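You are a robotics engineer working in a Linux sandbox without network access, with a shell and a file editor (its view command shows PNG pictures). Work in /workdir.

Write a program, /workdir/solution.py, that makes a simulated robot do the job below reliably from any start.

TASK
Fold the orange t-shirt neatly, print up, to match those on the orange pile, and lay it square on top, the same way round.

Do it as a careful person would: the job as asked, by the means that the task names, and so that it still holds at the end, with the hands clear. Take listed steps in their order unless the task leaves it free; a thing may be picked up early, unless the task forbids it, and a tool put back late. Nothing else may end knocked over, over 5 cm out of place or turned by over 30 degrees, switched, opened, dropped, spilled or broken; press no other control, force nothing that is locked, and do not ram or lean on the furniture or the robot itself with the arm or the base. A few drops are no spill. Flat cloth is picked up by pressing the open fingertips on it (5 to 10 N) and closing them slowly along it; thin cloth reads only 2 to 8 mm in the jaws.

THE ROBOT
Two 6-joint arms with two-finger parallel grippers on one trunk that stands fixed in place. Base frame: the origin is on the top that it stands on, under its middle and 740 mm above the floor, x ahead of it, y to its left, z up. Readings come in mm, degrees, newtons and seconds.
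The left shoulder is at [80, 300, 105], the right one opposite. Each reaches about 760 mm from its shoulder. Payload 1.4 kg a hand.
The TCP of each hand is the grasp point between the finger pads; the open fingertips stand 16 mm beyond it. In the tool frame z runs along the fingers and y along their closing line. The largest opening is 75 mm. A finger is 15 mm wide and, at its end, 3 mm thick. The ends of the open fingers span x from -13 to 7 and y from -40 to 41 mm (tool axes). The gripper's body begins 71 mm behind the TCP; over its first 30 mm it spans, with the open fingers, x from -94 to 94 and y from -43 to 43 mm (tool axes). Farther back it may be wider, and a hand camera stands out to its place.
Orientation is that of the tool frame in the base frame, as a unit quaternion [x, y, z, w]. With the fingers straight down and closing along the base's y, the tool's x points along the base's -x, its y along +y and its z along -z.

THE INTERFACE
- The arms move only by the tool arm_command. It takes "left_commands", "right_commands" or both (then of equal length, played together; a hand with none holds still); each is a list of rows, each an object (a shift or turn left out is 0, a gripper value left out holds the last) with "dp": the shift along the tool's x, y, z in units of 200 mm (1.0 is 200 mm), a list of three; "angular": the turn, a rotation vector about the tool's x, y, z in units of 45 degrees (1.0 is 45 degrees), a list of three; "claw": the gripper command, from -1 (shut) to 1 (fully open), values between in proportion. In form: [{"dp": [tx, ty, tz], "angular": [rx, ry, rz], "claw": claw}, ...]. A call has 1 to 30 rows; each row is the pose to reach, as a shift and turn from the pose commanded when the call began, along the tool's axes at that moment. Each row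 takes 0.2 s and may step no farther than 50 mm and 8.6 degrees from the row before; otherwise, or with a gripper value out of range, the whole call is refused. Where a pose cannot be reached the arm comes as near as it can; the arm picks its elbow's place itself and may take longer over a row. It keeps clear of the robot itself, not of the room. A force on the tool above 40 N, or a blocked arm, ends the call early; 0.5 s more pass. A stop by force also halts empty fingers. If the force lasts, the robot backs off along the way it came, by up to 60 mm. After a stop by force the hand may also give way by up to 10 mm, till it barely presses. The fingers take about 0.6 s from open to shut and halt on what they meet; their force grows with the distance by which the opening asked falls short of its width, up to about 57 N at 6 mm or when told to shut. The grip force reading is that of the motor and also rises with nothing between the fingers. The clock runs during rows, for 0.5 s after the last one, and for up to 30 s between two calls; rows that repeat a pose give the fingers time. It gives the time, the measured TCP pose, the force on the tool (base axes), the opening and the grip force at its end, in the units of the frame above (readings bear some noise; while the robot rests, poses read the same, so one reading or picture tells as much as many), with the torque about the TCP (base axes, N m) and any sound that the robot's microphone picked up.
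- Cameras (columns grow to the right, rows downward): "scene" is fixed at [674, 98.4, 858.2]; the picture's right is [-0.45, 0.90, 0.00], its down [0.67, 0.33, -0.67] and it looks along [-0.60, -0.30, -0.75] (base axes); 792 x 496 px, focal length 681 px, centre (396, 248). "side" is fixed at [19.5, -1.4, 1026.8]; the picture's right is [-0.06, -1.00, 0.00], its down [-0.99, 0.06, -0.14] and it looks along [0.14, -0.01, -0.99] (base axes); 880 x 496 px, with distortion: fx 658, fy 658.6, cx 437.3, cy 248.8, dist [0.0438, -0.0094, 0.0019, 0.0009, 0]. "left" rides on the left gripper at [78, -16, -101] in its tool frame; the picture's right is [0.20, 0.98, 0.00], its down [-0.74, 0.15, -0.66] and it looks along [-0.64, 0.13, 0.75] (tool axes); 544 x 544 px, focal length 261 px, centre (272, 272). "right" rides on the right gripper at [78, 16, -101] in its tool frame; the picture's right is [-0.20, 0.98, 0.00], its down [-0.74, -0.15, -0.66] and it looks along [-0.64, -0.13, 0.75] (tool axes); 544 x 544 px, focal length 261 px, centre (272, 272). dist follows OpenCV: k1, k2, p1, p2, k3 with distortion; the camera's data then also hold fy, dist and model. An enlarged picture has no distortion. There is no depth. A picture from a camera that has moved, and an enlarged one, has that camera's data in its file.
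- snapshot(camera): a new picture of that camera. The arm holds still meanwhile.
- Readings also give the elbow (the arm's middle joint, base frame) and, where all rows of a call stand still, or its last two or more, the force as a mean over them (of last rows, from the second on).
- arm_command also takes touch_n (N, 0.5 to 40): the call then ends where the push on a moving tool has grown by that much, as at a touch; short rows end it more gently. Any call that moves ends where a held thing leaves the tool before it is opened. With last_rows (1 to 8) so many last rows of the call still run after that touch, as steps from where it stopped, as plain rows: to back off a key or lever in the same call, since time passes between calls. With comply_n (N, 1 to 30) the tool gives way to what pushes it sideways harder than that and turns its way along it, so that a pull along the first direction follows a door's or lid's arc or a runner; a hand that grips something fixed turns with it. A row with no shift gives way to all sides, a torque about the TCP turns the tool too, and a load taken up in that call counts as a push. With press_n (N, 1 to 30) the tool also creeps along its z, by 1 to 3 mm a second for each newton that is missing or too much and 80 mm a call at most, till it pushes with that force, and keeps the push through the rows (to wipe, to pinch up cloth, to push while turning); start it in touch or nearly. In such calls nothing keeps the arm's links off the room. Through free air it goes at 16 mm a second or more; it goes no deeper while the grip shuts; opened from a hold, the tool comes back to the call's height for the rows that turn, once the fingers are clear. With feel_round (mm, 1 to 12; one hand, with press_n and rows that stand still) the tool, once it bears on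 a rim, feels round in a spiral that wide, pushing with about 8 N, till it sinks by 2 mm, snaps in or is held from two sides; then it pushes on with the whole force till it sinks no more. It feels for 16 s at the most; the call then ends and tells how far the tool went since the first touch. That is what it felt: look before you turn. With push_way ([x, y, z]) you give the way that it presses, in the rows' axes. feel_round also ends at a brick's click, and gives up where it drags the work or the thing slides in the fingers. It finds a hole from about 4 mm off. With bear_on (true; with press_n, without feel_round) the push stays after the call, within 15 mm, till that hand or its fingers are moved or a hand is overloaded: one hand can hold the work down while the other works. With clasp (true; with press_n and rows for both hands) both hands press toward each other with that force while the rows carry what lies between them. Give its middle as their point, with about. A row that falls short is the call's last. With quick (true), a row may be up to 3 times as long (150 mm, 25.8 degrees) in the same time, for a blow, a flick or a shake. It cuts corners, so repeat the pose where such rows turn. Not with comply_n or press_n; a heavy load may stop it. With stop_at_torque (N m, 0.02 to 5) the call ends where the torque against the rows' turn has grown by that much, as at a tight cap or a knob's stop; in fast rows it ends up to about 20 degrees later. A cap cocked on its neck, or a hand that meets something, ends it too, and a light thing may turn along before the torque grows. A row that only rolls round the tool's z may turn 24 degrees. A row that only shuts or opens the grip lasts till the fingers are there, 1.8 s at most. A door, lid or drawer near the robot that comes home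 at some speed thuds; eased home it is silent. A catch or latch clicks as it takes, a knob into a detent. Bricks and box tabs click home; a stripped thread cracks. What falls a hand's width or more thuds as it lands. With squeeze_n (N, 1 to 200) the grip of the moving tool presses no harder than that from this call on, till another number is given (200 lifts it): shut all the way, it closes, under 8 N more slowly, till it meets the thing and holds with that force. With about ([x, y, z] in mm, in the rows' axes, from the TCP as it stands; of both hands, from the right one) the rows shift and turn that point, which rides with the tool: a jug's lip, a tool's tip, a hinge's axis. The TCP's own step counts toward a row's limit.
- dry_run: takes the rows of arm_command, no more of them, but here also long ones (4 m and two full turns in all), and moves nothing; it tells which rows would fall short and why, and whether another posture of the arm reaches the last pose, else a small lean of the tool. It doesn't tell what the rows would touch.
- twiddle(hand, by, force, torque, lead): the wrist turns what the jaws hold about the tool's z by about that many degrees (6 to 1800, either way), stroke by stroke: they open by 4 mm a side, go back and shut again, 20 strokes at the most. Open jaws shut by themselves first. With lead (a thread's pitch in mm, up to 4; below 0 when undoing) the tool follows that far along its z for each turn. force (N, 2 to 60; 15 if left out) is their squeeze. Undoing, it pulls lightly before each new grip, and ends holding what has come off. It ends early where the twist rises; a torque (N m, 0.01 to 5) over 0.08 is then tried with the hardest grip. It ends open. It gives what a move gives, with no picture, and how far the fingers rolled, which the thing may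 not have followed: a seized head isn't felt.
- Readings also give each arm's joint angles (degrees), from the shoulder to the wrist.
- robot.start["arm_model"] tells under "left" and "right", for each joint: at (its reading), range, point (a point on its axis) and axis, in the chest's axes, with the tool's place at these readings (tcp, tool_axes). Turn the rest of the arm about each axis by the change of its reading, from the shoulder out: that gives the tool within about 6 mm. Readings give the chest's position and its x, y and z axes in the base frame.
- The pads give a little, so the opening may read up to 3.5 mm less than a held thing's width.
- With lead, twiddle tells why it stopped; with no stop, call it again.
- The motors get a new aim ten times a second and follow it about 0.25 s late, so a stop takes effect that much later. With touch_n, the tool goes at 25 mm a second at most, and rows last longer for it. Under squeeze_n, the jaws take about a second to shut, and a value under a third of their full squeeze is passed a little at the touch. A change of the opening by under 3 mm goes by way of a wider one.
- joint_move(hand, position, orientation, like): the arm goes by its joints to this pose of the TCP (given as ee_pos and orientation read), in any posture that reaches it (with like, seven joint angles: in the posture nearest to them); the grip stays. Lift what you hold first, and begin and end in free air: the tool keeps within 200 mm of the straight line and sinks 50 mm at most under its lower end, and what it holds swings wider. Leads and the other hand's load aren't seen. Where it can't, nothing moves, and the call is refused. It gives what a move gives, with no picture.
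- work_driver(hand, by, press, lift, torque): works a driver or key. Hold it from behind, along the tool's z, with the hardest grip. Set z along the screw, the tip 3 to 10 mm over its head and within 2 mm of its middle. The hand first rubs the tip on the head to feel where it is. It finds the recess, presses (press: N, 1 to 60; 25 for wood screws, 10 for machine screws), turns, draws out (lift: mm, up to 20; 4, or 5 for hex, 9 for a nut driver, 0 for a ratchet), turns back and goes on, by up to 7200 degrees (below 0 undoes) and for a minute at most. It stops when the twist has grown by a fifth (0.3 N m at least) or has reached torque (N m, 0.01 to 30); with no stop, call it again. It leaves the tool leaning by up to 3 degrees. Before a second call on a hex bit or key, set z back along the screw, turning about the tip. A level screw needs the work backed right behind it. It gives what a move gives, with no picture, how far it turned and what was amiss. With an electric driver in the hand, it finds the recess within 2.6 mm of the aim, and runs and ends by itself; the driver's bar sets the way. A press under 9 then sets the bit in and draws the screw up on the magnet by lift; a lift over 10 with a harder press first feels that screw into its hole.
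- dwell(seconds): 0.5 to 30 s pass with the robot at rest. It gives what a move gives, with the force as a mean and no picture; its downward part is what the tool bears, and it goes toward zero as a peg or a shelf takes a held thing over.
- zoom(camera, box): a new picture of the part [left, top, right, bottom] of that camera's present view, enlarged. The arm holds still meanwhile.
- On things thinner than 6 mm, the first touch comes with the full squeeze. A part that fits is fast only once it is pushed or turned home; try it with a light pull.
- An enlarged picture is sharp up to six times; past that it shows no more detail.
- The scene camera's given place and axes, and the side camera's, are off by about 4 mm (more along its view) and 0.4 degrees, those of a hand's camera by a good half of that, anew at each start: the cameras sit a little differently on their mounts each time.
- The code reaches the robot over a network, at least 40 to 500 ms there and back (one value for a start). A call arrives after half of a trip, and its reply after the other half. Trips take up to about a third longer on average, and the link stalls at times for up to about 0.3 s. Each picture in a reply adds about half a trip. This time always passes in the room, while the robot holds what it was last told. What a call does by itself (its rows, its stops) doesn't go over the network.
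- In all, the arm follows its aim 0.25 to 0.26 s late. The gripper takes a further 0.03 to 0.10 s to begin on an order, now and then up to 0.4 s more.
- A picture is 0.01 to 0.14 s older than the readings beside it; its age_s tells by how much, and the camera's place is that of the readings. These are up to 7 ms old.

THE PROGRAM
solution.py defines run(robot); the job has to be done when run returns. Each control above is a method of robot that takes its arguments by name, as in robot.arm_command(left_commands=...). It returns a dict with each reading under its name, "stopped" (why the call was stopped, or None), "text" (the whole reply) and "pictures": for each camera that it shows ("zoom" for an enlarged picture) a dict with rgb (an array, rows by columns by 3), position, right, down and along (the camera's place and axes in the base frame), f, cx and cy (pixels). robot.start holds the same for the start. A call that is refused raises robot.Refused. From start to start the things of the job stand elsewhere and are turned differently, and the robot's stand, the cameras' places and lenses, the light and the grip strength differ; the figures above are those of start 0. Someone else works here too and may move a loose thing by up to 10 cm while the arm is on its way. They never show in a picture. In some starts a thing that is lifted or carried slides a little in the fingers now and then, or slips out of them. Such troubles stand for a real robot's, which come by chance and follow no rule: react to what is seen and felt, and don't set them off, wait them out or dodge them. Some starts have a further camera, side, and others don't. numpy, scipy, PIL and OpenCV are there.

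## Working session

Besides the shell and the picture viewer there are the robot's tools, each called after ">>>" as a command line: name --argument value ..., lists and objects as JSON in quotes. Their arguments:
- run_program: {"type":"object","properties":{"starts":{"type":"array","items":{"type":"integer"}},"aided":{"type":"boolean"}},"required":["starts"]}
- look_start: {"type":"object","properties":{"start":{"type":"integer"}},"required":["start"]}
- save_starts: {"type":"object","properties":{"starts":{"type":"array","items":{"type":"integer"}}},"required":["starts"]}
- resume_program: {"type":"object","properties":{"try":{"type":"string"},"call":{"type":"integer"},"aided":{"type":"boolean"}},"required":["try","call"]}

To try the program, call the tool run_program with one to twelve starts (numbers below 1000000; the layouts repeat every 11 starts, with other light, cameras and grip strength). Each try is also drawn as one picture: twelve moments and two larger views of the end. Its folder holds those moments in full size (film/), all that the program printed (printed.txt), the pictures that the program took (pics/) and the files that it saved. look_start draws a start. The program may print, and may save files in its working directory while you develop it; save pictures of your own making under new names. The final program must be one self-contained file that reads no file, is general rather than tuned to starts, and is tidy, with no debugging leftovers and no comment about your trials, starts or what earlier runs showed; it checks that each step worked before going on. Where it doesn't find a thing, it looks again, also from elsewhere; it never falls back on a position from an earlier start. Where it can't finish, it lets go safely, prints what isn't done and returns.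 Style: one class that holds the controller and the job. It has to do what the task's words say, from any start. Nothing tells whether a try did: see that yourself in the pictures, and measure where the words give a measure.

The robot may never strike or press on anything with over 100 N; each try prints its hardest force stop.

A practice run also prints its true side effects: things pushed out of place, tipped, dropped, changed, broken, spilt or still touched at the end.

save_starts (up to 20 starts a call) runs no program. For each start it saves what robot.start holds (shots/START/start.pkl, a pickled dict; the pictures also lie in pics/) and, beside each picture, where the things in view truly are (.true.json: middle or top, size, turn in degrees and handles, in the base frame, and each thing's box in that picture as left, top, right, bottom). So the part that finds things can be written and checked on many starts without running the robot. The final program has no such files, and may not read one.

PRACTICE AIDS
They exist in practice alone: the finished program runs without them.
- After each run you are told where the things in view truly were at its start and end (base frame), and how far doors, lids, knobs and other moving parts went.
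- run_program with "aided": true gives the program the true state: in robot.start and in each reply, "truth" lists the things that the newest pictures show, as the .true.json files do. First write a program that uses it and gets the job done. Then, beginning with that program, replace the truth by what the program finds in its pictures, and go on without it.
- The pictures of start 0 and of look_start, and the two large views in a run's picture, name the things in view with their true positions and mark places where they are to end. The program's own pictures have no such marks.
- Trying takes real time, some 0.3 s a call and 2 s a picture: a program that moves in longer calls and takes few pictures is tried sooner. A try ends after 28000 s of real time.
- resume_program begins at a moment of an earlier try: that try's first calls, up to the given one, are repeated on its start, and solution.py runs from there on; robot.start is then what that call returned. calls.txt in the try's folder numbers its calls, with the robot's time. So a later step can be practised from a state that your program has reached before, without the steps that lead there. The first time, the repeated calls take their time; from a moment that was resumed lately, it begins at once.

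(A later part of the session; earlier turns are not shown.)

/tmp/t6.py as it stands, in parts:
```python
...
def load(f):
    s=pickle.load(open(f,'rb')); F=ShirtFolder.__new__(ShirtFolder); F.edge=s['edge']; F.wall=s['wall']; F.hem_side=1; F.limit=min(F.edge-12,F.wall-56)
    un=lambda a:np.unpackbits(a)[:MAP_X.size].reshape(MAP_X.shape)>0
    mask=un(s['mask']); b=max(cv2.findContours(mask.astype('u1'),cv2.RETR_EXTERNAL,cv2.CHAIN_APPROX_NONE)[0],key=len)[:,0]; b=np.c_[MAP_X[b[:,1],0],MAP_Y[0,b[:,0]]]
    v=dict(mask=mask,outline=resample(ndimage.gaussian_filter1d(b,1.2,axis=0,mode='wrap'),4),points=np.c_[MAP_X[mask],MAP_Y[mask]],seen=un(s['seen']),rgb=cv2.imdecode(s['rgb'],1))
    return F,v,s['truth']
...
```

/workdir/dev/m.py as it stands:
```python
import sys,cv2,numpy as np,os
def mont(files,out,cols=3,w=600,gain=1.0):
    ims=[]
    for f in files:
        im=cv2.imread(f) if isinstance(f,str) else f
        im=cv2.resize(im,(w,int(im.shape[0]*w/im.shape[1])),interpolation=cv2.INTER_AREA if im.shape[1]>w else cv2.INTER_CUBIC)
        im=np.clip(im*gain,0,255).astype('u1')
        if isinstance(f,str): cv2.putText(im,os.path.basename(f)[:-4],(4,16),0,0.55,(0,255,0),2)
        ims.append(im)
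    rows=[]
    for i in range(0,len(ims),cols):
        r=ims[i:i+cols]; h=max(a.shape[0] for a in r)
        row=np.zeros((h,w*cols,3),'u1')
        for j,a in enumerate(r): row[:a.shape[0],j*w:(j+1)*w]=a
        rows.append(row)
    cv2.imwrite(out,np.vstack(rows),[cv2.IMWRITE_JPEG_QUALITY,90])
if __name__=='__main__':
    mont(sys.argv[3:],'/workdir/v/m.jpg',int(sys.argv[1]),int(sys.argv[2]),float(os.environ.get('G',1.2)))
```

View /workdir/v/m1.jpg

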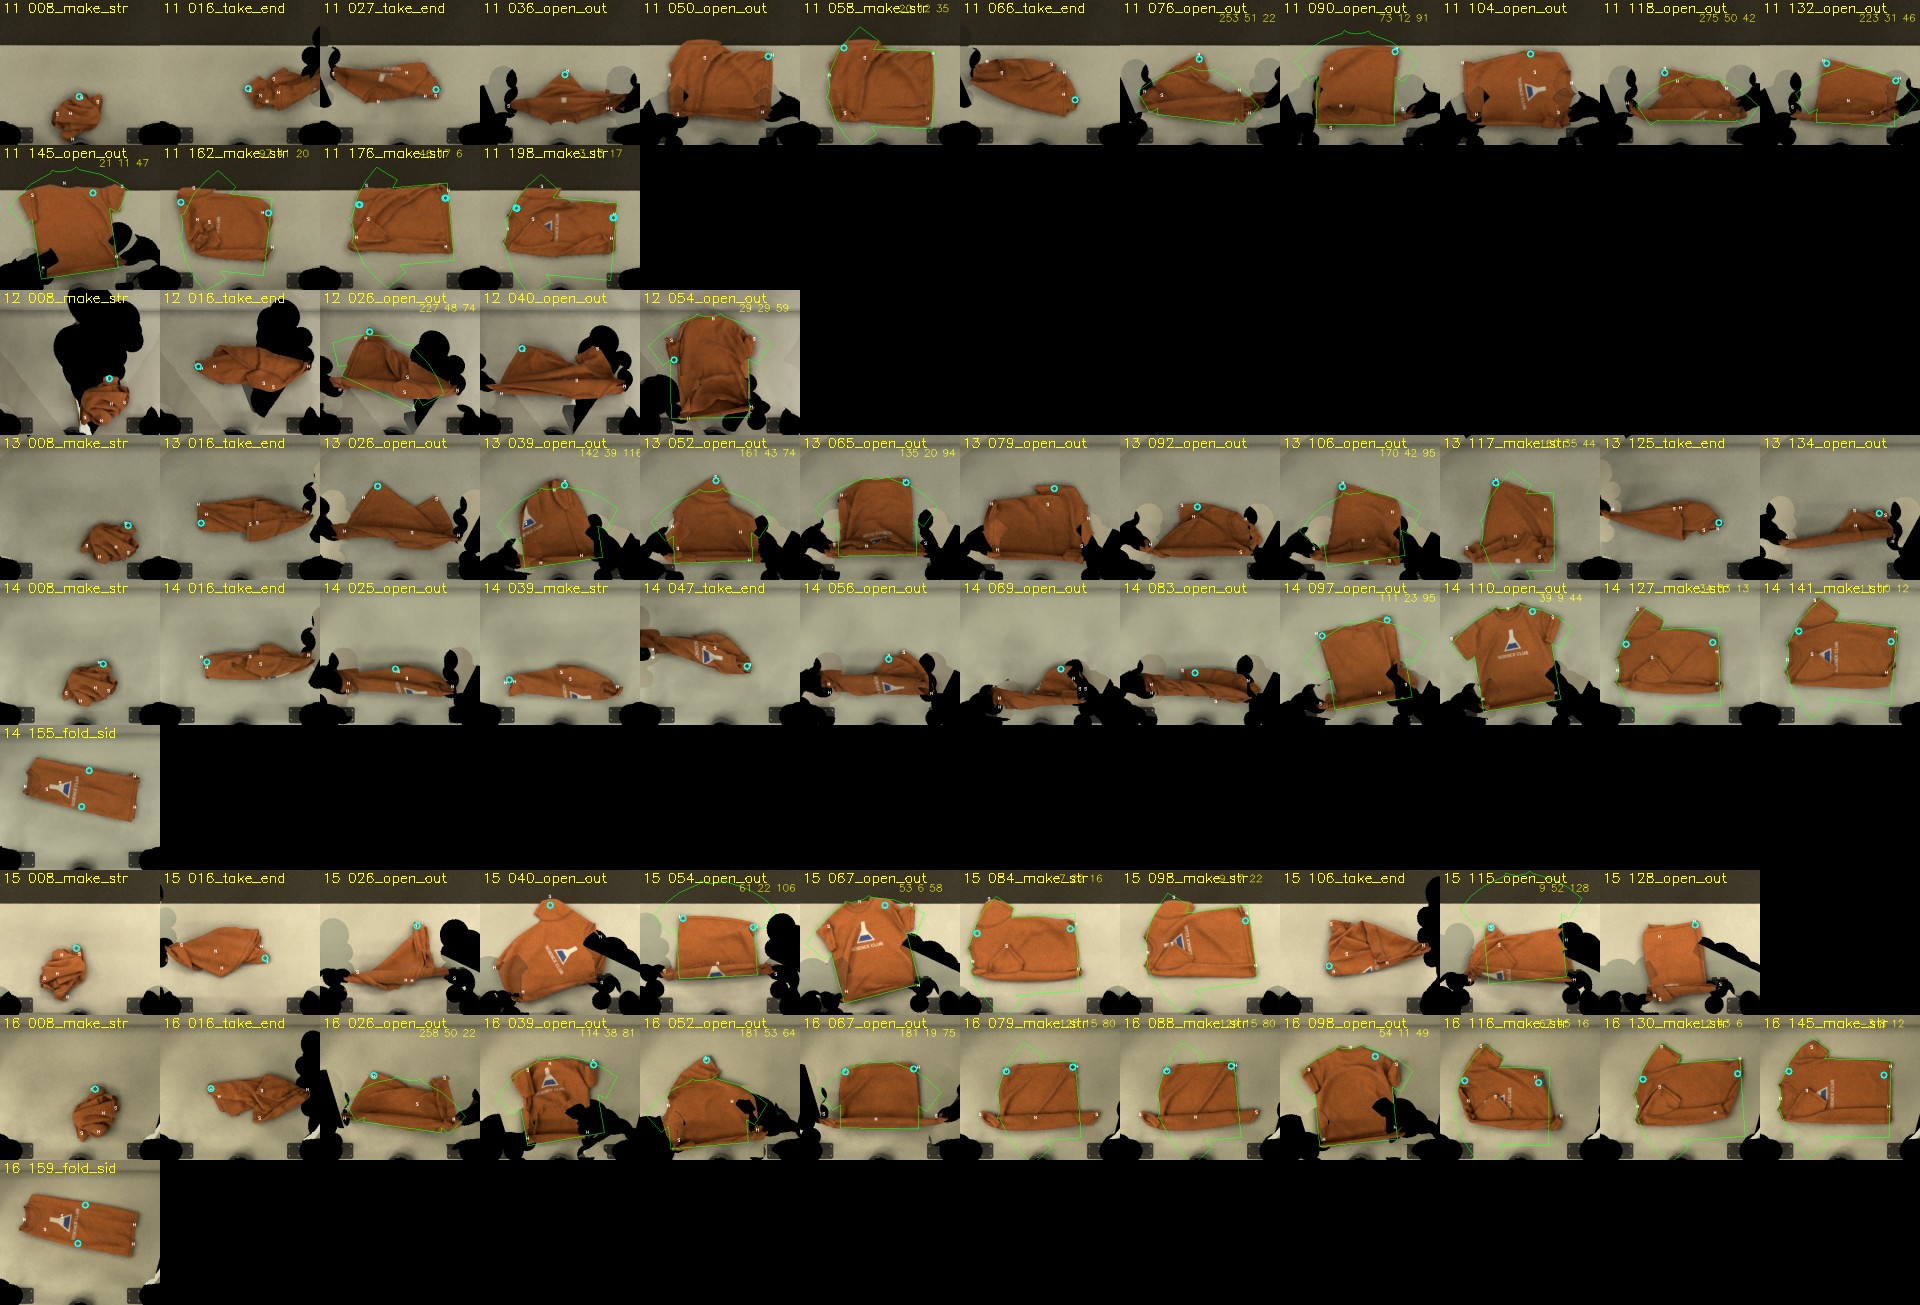

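View /workdir/v/m2.jpg

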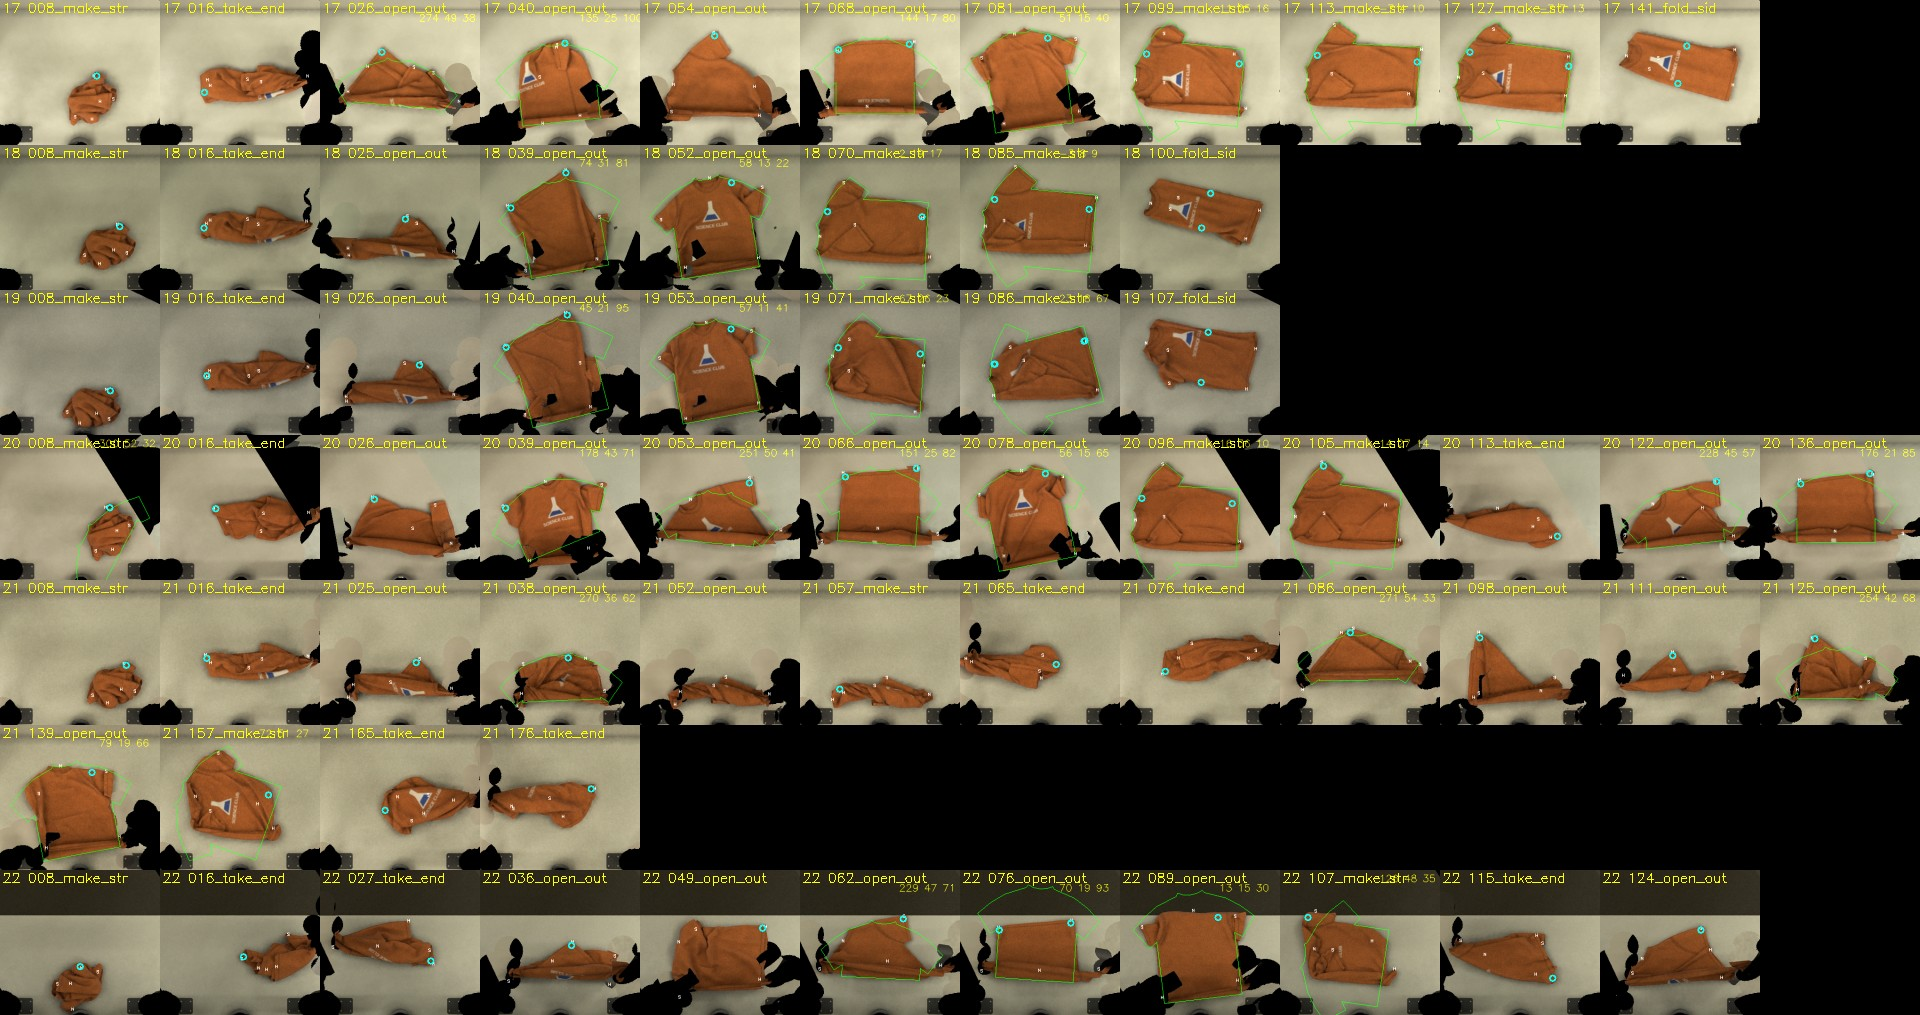

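```bash
cd /workdir; f=""; for s in 14 17 18 19; do d=runs/013_start$s; f="$f $(ls $d/z*strip_side.jpg | tail -1) $(ls $d/z*hang_scene.jpg) $(ls $d/z*laid_side.jpg) $(ls $d/z*laid_scene.jpg) $d/h_after.jpg"; done; python3 dev/m.py 5 390 $f; for s in 14 16 17 18 19; do echo == $s; sed -n '/look fold_sides/,$p' runs/013_start$s/log.txt | cut -c1-230; done
```

```text
== 14
   look fold_sides area 85176 print 1237
   strip [421, 222, -102] 471.8 [[-80, -83, -85, -88, -90, -93, -95, -97, -97, -96], [87, 88, 87, 87, 91, 92, 93, 92, 90, 93]]
   neat False
#159 hover/travel 11 t=319/1946 l[287, 19, 78] F[1, 5, 3] w44.3 r[434, -63, 78] F[0, -6, 1] w44.6 
#160 pinch/pinch 16 t=329/1982 l[295, 4, 54] F[2, 7, -1] w2.1 r[441, -55, 48] F[-3, -9, -4] w2.1 
   PINCH True ('left', [282, -4], -8, [34, -4]) ('right', [442, -38], -8, [9, -1])
   plan (-110.0, np.float64(-78.5766358373543)) [431.7, -333.5, 57.0] [192.0, -582.0, -13.0]
#161 job/deliver 20 t=337/2012 l[402, -173, 286] F[-7, 7, -7] w2.1 r[543, -264, 279] F[8, -2, 4] w2.1 
   stage hang [488.9, -245.4, 0.0]
   T {'name': 'orange t-shirt', 'centre': [472.0, -206.0, 132.0], 'corners': [[357.0, -161.0, 63.0], [586.0, -303.0, 105.0], [594.0, -225.0, 30.0], [411.0, -97.0, 69.0]], 'top_z': 272.0, 'own_corners': [[399.0, -186.0, 2.0], [576.
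#164 job/deliver 16 t=341/2029 l[316, -374, 101] F[0, -1, 2] w2.1 r[446, -465, 102] F[0, 0, 2] w2.1 
#165 deliver/release 5 t=343/2036 l[314, -381, 120] F[0, 0, -3] w45.2 
#167 release/travel 19 t=348/2051 l[318, 337, 360] F[-2, -1, -5] w45.2 
   stage laid [431.7, -333.5, 57.0]
   T {'name': 'orange t-shirt', 'centre': [430.0, -323.0, 22.0], 'corners': [[306.0, -366.0, 33.0], [501.0, -466.0, 30.0], [592.0, -289.0, 8.0], [354.0, -179.0, 21.0]], 'top_z': 91.0, 'own_corners': [[407.0, -243.0, 2.0], [524.0, 
#170 deliver/draw 30 t=355/2081 r[139, -639, 71] F[2, -4, 1] w2.1 
#171 deliver/draw 6 t=357/2090 r[74, -634, 71] F[1, -7, 5] w2.1 
#172 deliver/draw 5 t=359/2096 r[69, -642, 126] F[0, 0, -1] w30.0 
#173 job/handview 11 t=362/2097 r[113, -616, 298] F[0, -3, 4] w75.0 
#175 run/job 20 t=366/2100 r[320, -347, 359] F[-1, 0, -7] w45.0 
#176 run/job 7 t=369/2101 r[324, -65, 324] F[-2, -2, -6] w45.0 
END {'name': 'orange t-shirt', 'centre': [242.0, -554.0, 20.0], 'corners': [[84.0, -628.0, 45.0], [290.0, -715.0, 7.0], [358.0, -425.0, 24.0], [160.0, -455.0, 28.0]], 'top_z': 63.0, 'own_corners': [[334.0, -489.0, 2.0], [195.0, -6
== 16
   look fold_sides area 89852 print 1225
   strip [413, 239, -101] 478.8 [[-84, -90, -93, -95, -97, -98, -98, -96, -97, -97, -96], [89, 91, 92, 94, 95, 97, 97, 98, 98, 97, 93]]
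   neat True
#163 hover/travel 11 t=381/2019 l[277, 38, 77] F[2, 6, 3] w43.9 r[431, -52, 79] F[0, -7, 1] w44.7 
#164 pinch/pinch 16 t=391/2057 l[275, -8, 56] F[0, 1, -2] w2.9 r[454, -4, 53] F[-3, -3, -3] w0.0 
   PINCH False ('left', [273, 10], -7, [34, -4]) ('right', [442, -21], -7, [14, -1])
#165 pinch_any/release 5 t=394/2065 l[275, -12, 113] F[0, 0, -2] w44.9 r[455, -3, 107] F[0, 0, -1] w45.4 
#167 release/travel 14 t=397/2066 l[284, -18, 318] F[-3, -4, -6] w46.0 r[457, -31, 318] F[6, 14, 5] w45.4 ['stopped in row 11 (right hand): the force on the tool passed its limit at 53 N (the readings are from after the stop) (han
TROUBLE a move ended early (stopped in row 11 (right hand): the force on the tool passed its limit at 53 N (the readings are from after the stop) (hand on the other arm); the commanded pose is now the measured one)
== 17
   look fold_sides area 91052 print 1230
   strip [422, 233, -103] 476.7 [[-78, -85, -92, -94, -97, -100, -102, -104, -105, -107, -107], [91, 92, 94, 94, 94, 93, 95, 96, 100, 111, 122]]
   neat False
#145 hover/travel 10 t=324/1847 l[264, 17, 75] F[0, 0, 1] w45.3 r[431, -29, 82] F[0, 0, 0] w45.0 
#146 pinch/pinch 16 t=329/1875 l[281, 3, 56] F[0, 0, -1] w3.7 r[448, -20, 70] F[-6, -5, -1] w3.7 
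   PINCH True ('left', [273, 10], -8, [34, -5]) ('right', [439, -27], -9, [14, -2])
   plan (-110.0, np.float64(-82.95201509233408)) [309.5, -406.5, 6.0] [207.0, -536.0, 16.0]
#147 job/deliver 28 t=337/1928 l[387, -266, 285] F[-6, 10, -5] w3.4 r[426, -432, 304] F[-5, 4, -5] w3.4 
   stage hang [413.9, -395.5, 0.0]
   T {'name': 'orange t-shirt', 'centre': [418.0, -348.0, 181.0], 'corners': [[358.0, -272.0, 73.0], [405.0, -446.0, 109.0], [491.0, -429.0, 110.0], [464.0, -246.0, 85.0]], 'top_z': 309.0, 'own_corners': [[398.0, -258.0, 54.0], [4
#150 job/deliver 17 t=342/1959 l[203, -333, 101] F[-1, 11, -1] w3.4 r[213, -495, 91] F[1, -3, 0] w3.4 
#151 deliver/release 5 t=344/1971 l[197, -335, 116] F[0, 1, -4] w45.0 
#153 release/travel 19 t=349/1993 l[321, 344, 361] F[-2, 0, -5] w45.0 
   stage laid [309.5, -406.5, 6.0]
   T {'name': 'orange t-shirt', 'centre': [298.0, -385.0, 31.0], 'corners': [[185.0, -325.0, 33.0], [232.0, -499.0, 76.0], [413.0, -476.0, 18.0], [393.0, -256.0, 8.0]], 'top_z': 97.0, 'own_corners': [[368.0, -288.0, 2.0], [340.0, 
#156 deliver/draw 20 t=356/2027 r[130, -637, 71] F[0, 7, -1] w3.4 
#157 deliver/draw 5 t=358/2036 r[130, -649, 128] F[0, 1, -2] w30.4 
#158 job/handview 13 t=361/2037 r[136, -558, 257] F[0, -2, 3] w74.7 
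#160 run/job 20 t=367/2040 r[320, -344, 359] F[-2, 0, -7] w45.0 
#161 run/job 7 t=369/2041 r[327, -64, 327] F[-3, -2, -7] w45.0 
END {'name': 'orange t-shirt', 'centre': [202.0, -485.0, 40.0], 'corners': [[81.0, -456.0, 31.0], [144.0, -633.0, 49.0], [331.0, -566.0, 39.0], [259.0, -336.0, 26.0]], 'top_z': 71.0, 'own_corners': [[237.0, -347.0, 8.0], [295.0, -
== 18
   look fold_sides area 84168 print 1269
   strip [418, 217, -104] 470.7 [[-87, -89, -90, -91, -90, -87, -80, -87, -98, -106], [87, 86, 87, 89, 90, 90, 92, 92, 92, 93]]
   neat True
#104 hover/travel 12 t=211/1189 l[274, -7, 76] F[0, 0, 3] w45.4 r[429, -44, 82] F[0, 0, 3] w44.8 
#105 pinch/pinch 16 t=221/1287 l[279, -6, 56] F[0, 0, -3] w4.2 r[432, -42, 70] F[-8, -6, -2] w7.3 
   PINCH True ('left', [276, -6], -6, [34, -3]) ('right', [430, -43], -18, [4, -1])
   plan (-110.0, np.float64(-75.67687737933464)) [427.4, -310.9, 49.0] [240.0, -520.0, -1.0]
#106 job/deliver 20 t=228/1389 l[418, -152, 286] F[-6, 7, -8] w3.9 r[536, -260, 297] F[-9, 2, -5] w6.7 
   stage hang [496.3, -231.7, 0.0]
   T {'name': 'orange t-shirt', 'centre': [492.0, -199.0, 172.0], 'corners': [[391.0, -187.0, 82.0], [538.0, -270.0, 95.0], [588.0, -234.0, 76.0], [463.0, -102.0, 69.0]], 'top_z': 297.0, 'own_corners': [[418.0, -183.0, 51.0], [558
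#109 job/deliver 16 t=233/1424 l[302, -333, 87] F[-4, 13, -1] w3.9 r[416, -442, 93] F[-4, 3, 0] w6.2 
#110 deliver/release 5 t=235/1438 l[303, -343, 117] F[1, -1, -2] w45.1 
#112 release/travel 18 t=240/1463 l[321, 340, 359] F[-2, 0, -6] w45.1 
   stage laid [427.4, -310.9, 49.0]
   T {'name': 'orange t-shirt', 'centre': [424.0, -319.0, 26.0], 'corners': [[299.0, -351.0, 46.0], [440.0, -439.0, 74.0], [569.0, -308.0, 13.0], [398.0, -153.0, 22.0]], 'top_z': 97.0, 'own_corners': [[408.0, -211.0, 4.0], [553.0,
#115 deliver/draw 29 t=247/1538 r[135, -593, 67] F[2, -4, 1] w3.9 
#116 deliver/draw 5 t=249/1551 r[132, -603, 128] F[1, 0, -1] w30.0 
#117 job/handview 10 t=251/1552 r[148, -504, 300] F[0, -1, 2] w75.0 
#119 run/job 19 t=256/1555 r[322, -348, 360] F[-1, 0, -6] w45.1 
#120 run/job 7 t=258/1556 r[328, -66, 326] F[-3, -2, -6] w45.1 
END {'name': 'orange t-shirt', 'centre': [263.0, -506.0, 23.0], 'corners': [[156.0, -428.0, 10.0], [147.0, -592.0, 42.0], [346.0, -630.0, 3.0], [386.0, -386.0, 15.0]], 'top_z': 63.0, 'own_corners': [[356.0, -430.0, 4.0], [302.0, -
== 19
   look fold_sides area 108056 print 1166
   strip [389, 228, -98] 458.0 [[-63, -132, -143, -121, -110, -126, -127, -123, -123, -118], [130, 127, 123, 118, 118, 119, 121, 119, 122, 128]]
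   neat False
#111 hover/travel 12 t=246/1495 l[232, 2, 76] F[1, 1, 1] w44.5 r[452, -34, 84] F[0, -1, 2] w44.5 
#112 pinch/pinch 16 t=251/1524 l[239, -4, 57] F[0, 0, -3] w3.1 r[457, -32, 68] F[-8, -6, -3] w3.4 
   PINCH True ('left', [235, -2], -12, [34, -7]) ('right', [454, -33], -8, [14, -2])
   plan (-112, -50) [294.3, -411.0, -8.0] [176.0, -505.0, 17.0]
#113 job/deliver 28 t=260/1575 l[385, -267, 287] F[-5, 8, -5] w3.1 r[391, -488, 297] F[-3, 5, -5] w3.2 
   stage hang [398.3, -425.7, 0.0]
   T {'name': 'orange t-shirt', 'centre': [392.0, -380.0, 177.0], 'corners': [[334.0, -257.0, 136.0], [374.0, -506.0, 112.0], [447.0, -491.0, 103.0], [415.0, -226.0, 136.0]], 'top_z': 312.0, 'own_corners': [[345.0, -256.0, 134.0],
#116 job/deliver 18 t=265/1608 l[215, -290, 101] F[1, -3, 0] w3.0 r[175, -507, 96] F[0, 0, 1] w3.2 
#117 deliver/release 5 t=267/1620 l[207, -291, 139] F[0, 2, -3] w44.6 
#119 release/travel 20 t=272/1652 l[324, 346, 363] F[-2, -2, -5] w44.6 
   stage laid [294.3, -411.0, -8.0]
   T {'name': 'orange t-shirt', 'centre': [291.0, -411.0, 33.0], 'corners': [[184.0, -520.0, 78.0], [380.0, -535.0, 11.0], [365.0, -282.0, 8.0], [176.0, -300.0, 19.0]], 'top_z': 100.0, 'own_corners': [[273.0, -300.0, 1.0], [338.0,
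#122 job/deliver 1 t=273/1663 r[172, -503, 84] F[1, 0, 1] w3.2 
#123 deliver/release 5 t=275/1671 r[172, -507, 126] F[0, 0, -1] w44.8 
#125 release/travel 2 t=276/1672 r[237, -506, 184] F[-1, 3, -1] w44.8 
#127 hover/travel 4 t=278/1673 r[180, -439, 111] F[1, -1, 1] w44.8 
#128 pinch/pinch 13 t=283/1701 r[175, -445, 66] F[0, 0, -2] w2.4 
   PINCH True ('right', [176, -444], -97, [0, 0])
   stage regrasp [294.3, -411.0, -8.0]
   T {'name': 'orange t-shirt', 'centre': [290.0, -411.0, 31.0], 'corners': [[172.0, -519.0, 55.0], [381.0, -535.0, 9.0], [365.0, -282.0, 8.0], [181.0, -296.0, 13.0]], 'top_z': 74.0, 'own_corners': [[273.0, -300.0, 1.0], [338.0, -
#131 deliver/draw 18 t=288/1747 r[87, -577, 68] F[0, 5, 0] w2.4 
#132 deliver/draw 5 t=290/1758 r[88, -590, 127] F[1, 0, -1] w30.4 
#133 job/handview 13 t=293/1761 r[111, -516, 260] F[0, -2, 3] w75.0 
#135 run/job 20 t=298/1763 r[319, -345, 359] F[-2, 0, -6] w45.0 
#136 run/job 7 t=300/1764 r[325, -62, 325] F[-2, -2, -7] w45.0 
END {'name': 'orange t-shirt', 'centre': [196.0, -470.0, 42.0], 'corners': [[49.0, -435.0, 18.0], [144.0, -634.0, 60.0], [325.0, -548.0, 26.0], [203.0, -313.0, 6.0]], 'top_z': 75.0, 'own_corners': [[162.0, -365.0, 1.0], [283.0, -5
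```

View /workdir/v/m.jpg

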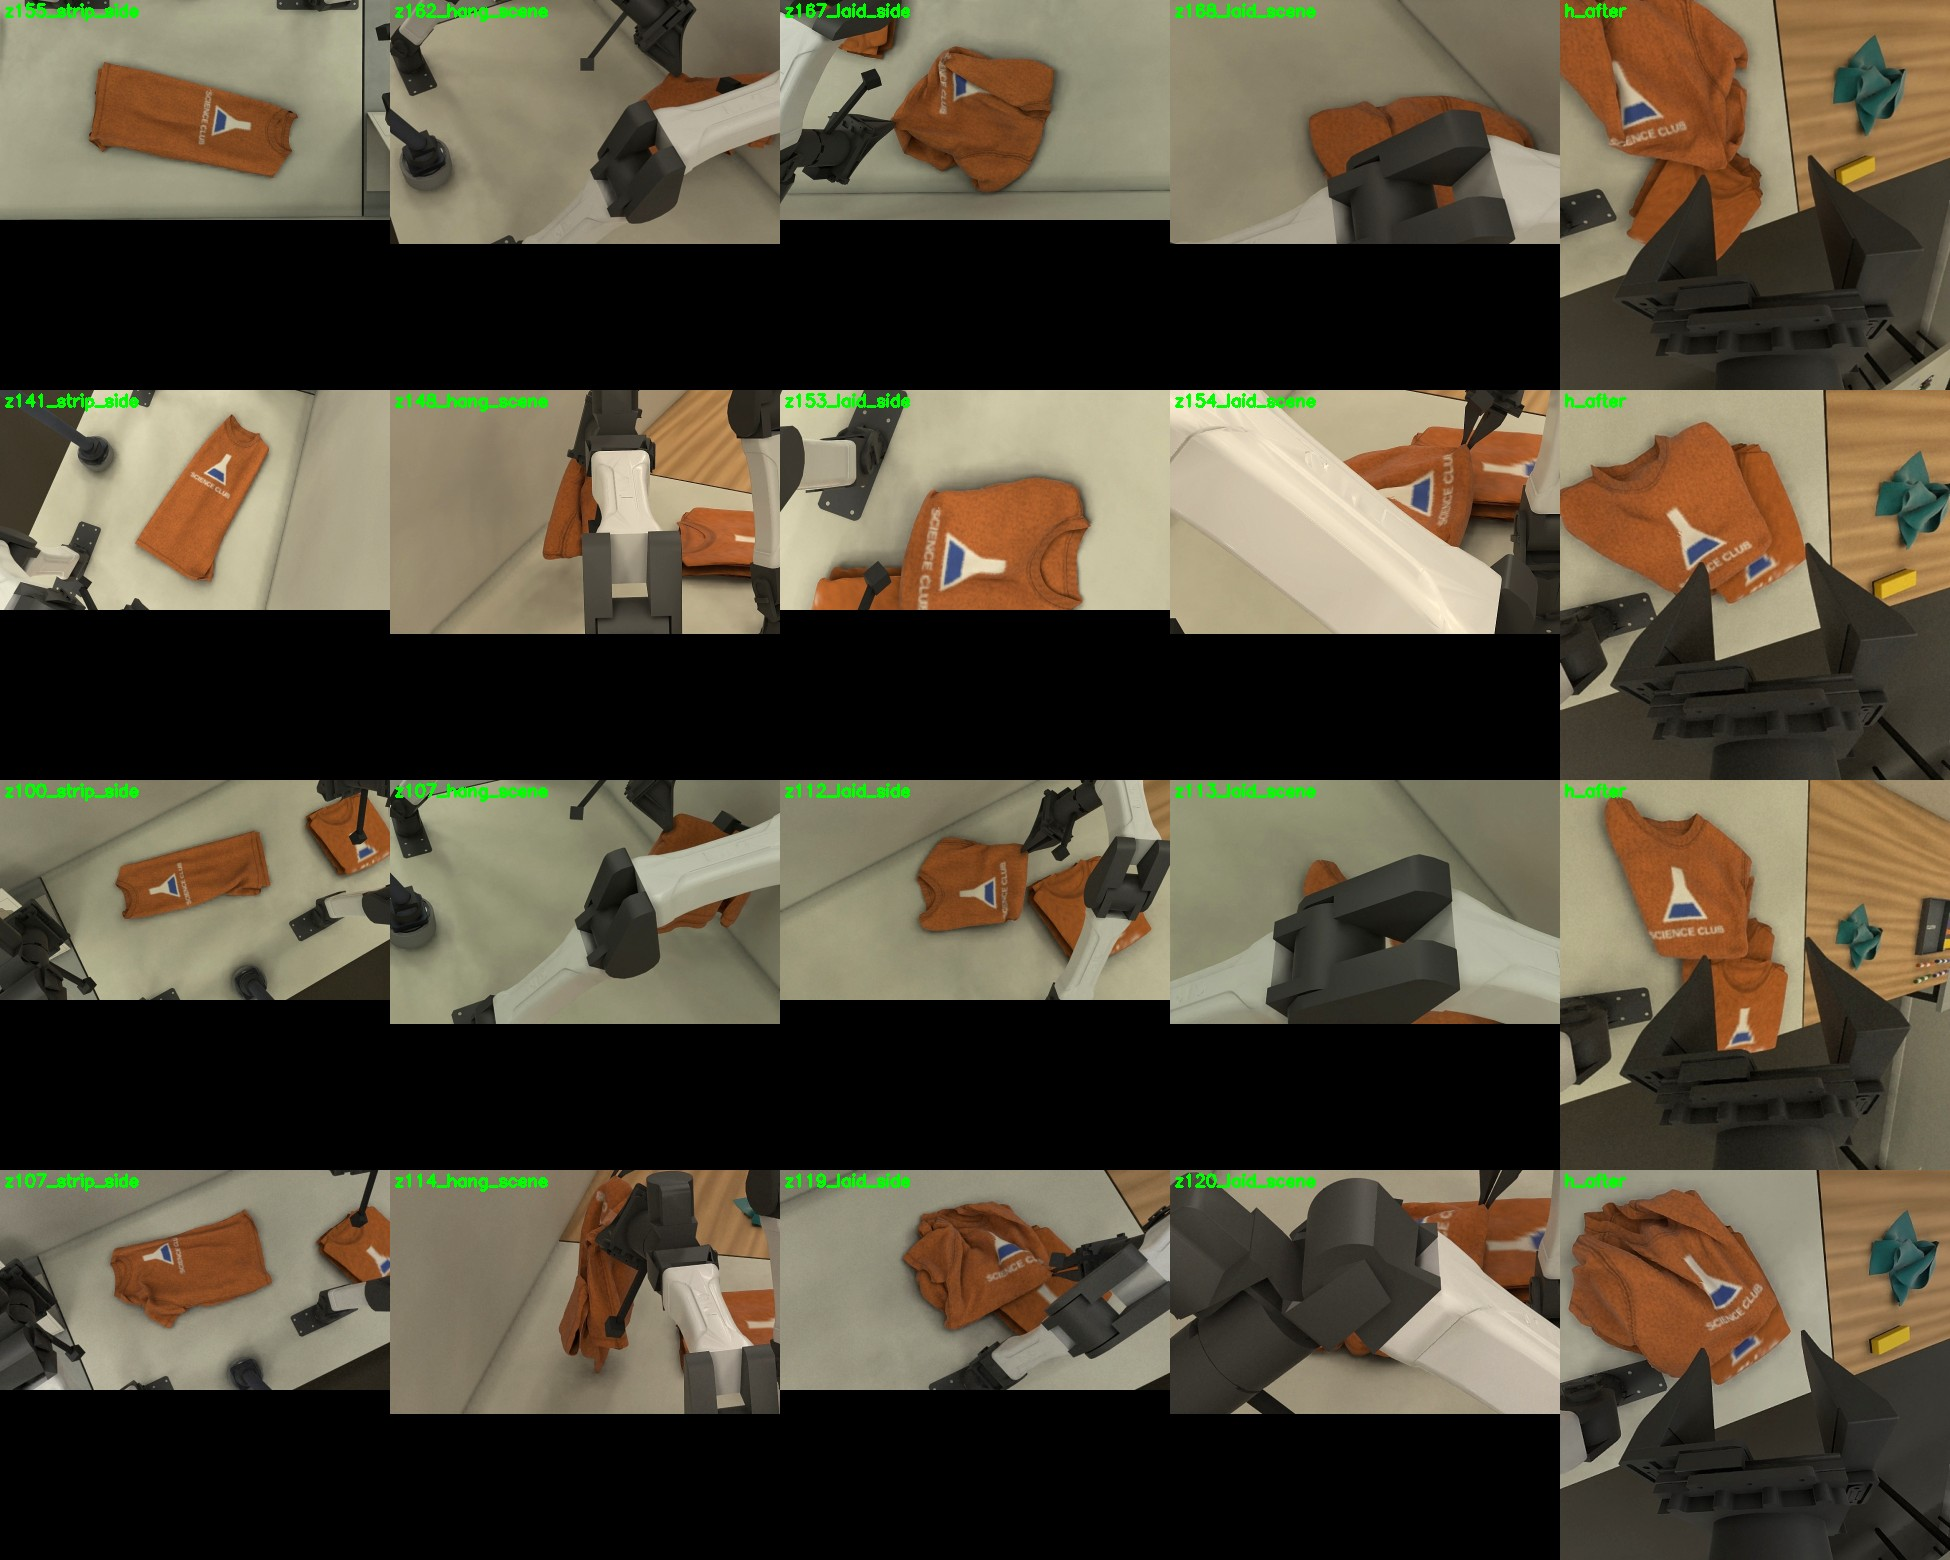

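```bash
cd /workdir; python3 - <<'E'
import pickle
for s in (14,17,18,19):
    a=pickle.load(open(f'/workdir/runs/013_start{s}/h_before.pkl','rb')); d=pickle.load(open(f'/workdir/runs/013_start{s}/f_end.pkl','rb')); print(s,a['pile']['centre'],a['pile']['yaw'],[(p['centre'],p['yaw'],p['tilt']) for p in d['piles'].values()])
E
f=""; for s in 14 17 18; do d=runs/013_start$s; f="$f $d/h_before.jpg $d/h_after.jpg $(ls $d/z*pile_scene.jpg) $(ls $d/z*pile_side.jpg)"; done; python3 dev/m.py 4 480 $f
```

```text
14 [192.0, -582.0, 31.0] -103.0 [([38.0, -566.0, 10.0], -139.0, 0), ([3.0, -553.0, 31.0], -140.0, 0)]
17 [207.0, -536.0, 31.0] -74.0 [([192.0, -559.0, 10.0], -75.0, 0), ([172.0, -589.0, 31.0], -70.0, 0)]
18 [240.0, -520.0, 31.0] -91.0 [([123.0, -574.0, 10.0], -102.0, 0), ([20.0, -592.0, 31.0], -99.0, 0)]
19 [176.0, -505.0, 31.0] -73.0 [([165.0, -514.0, 10.0], -73.0, 0), ([146.0, -539.0, 31.0], -68.0, 0)]ls: cannot access 'runs/013_start14/z*pile_scene.jpg': No such file or directory
```

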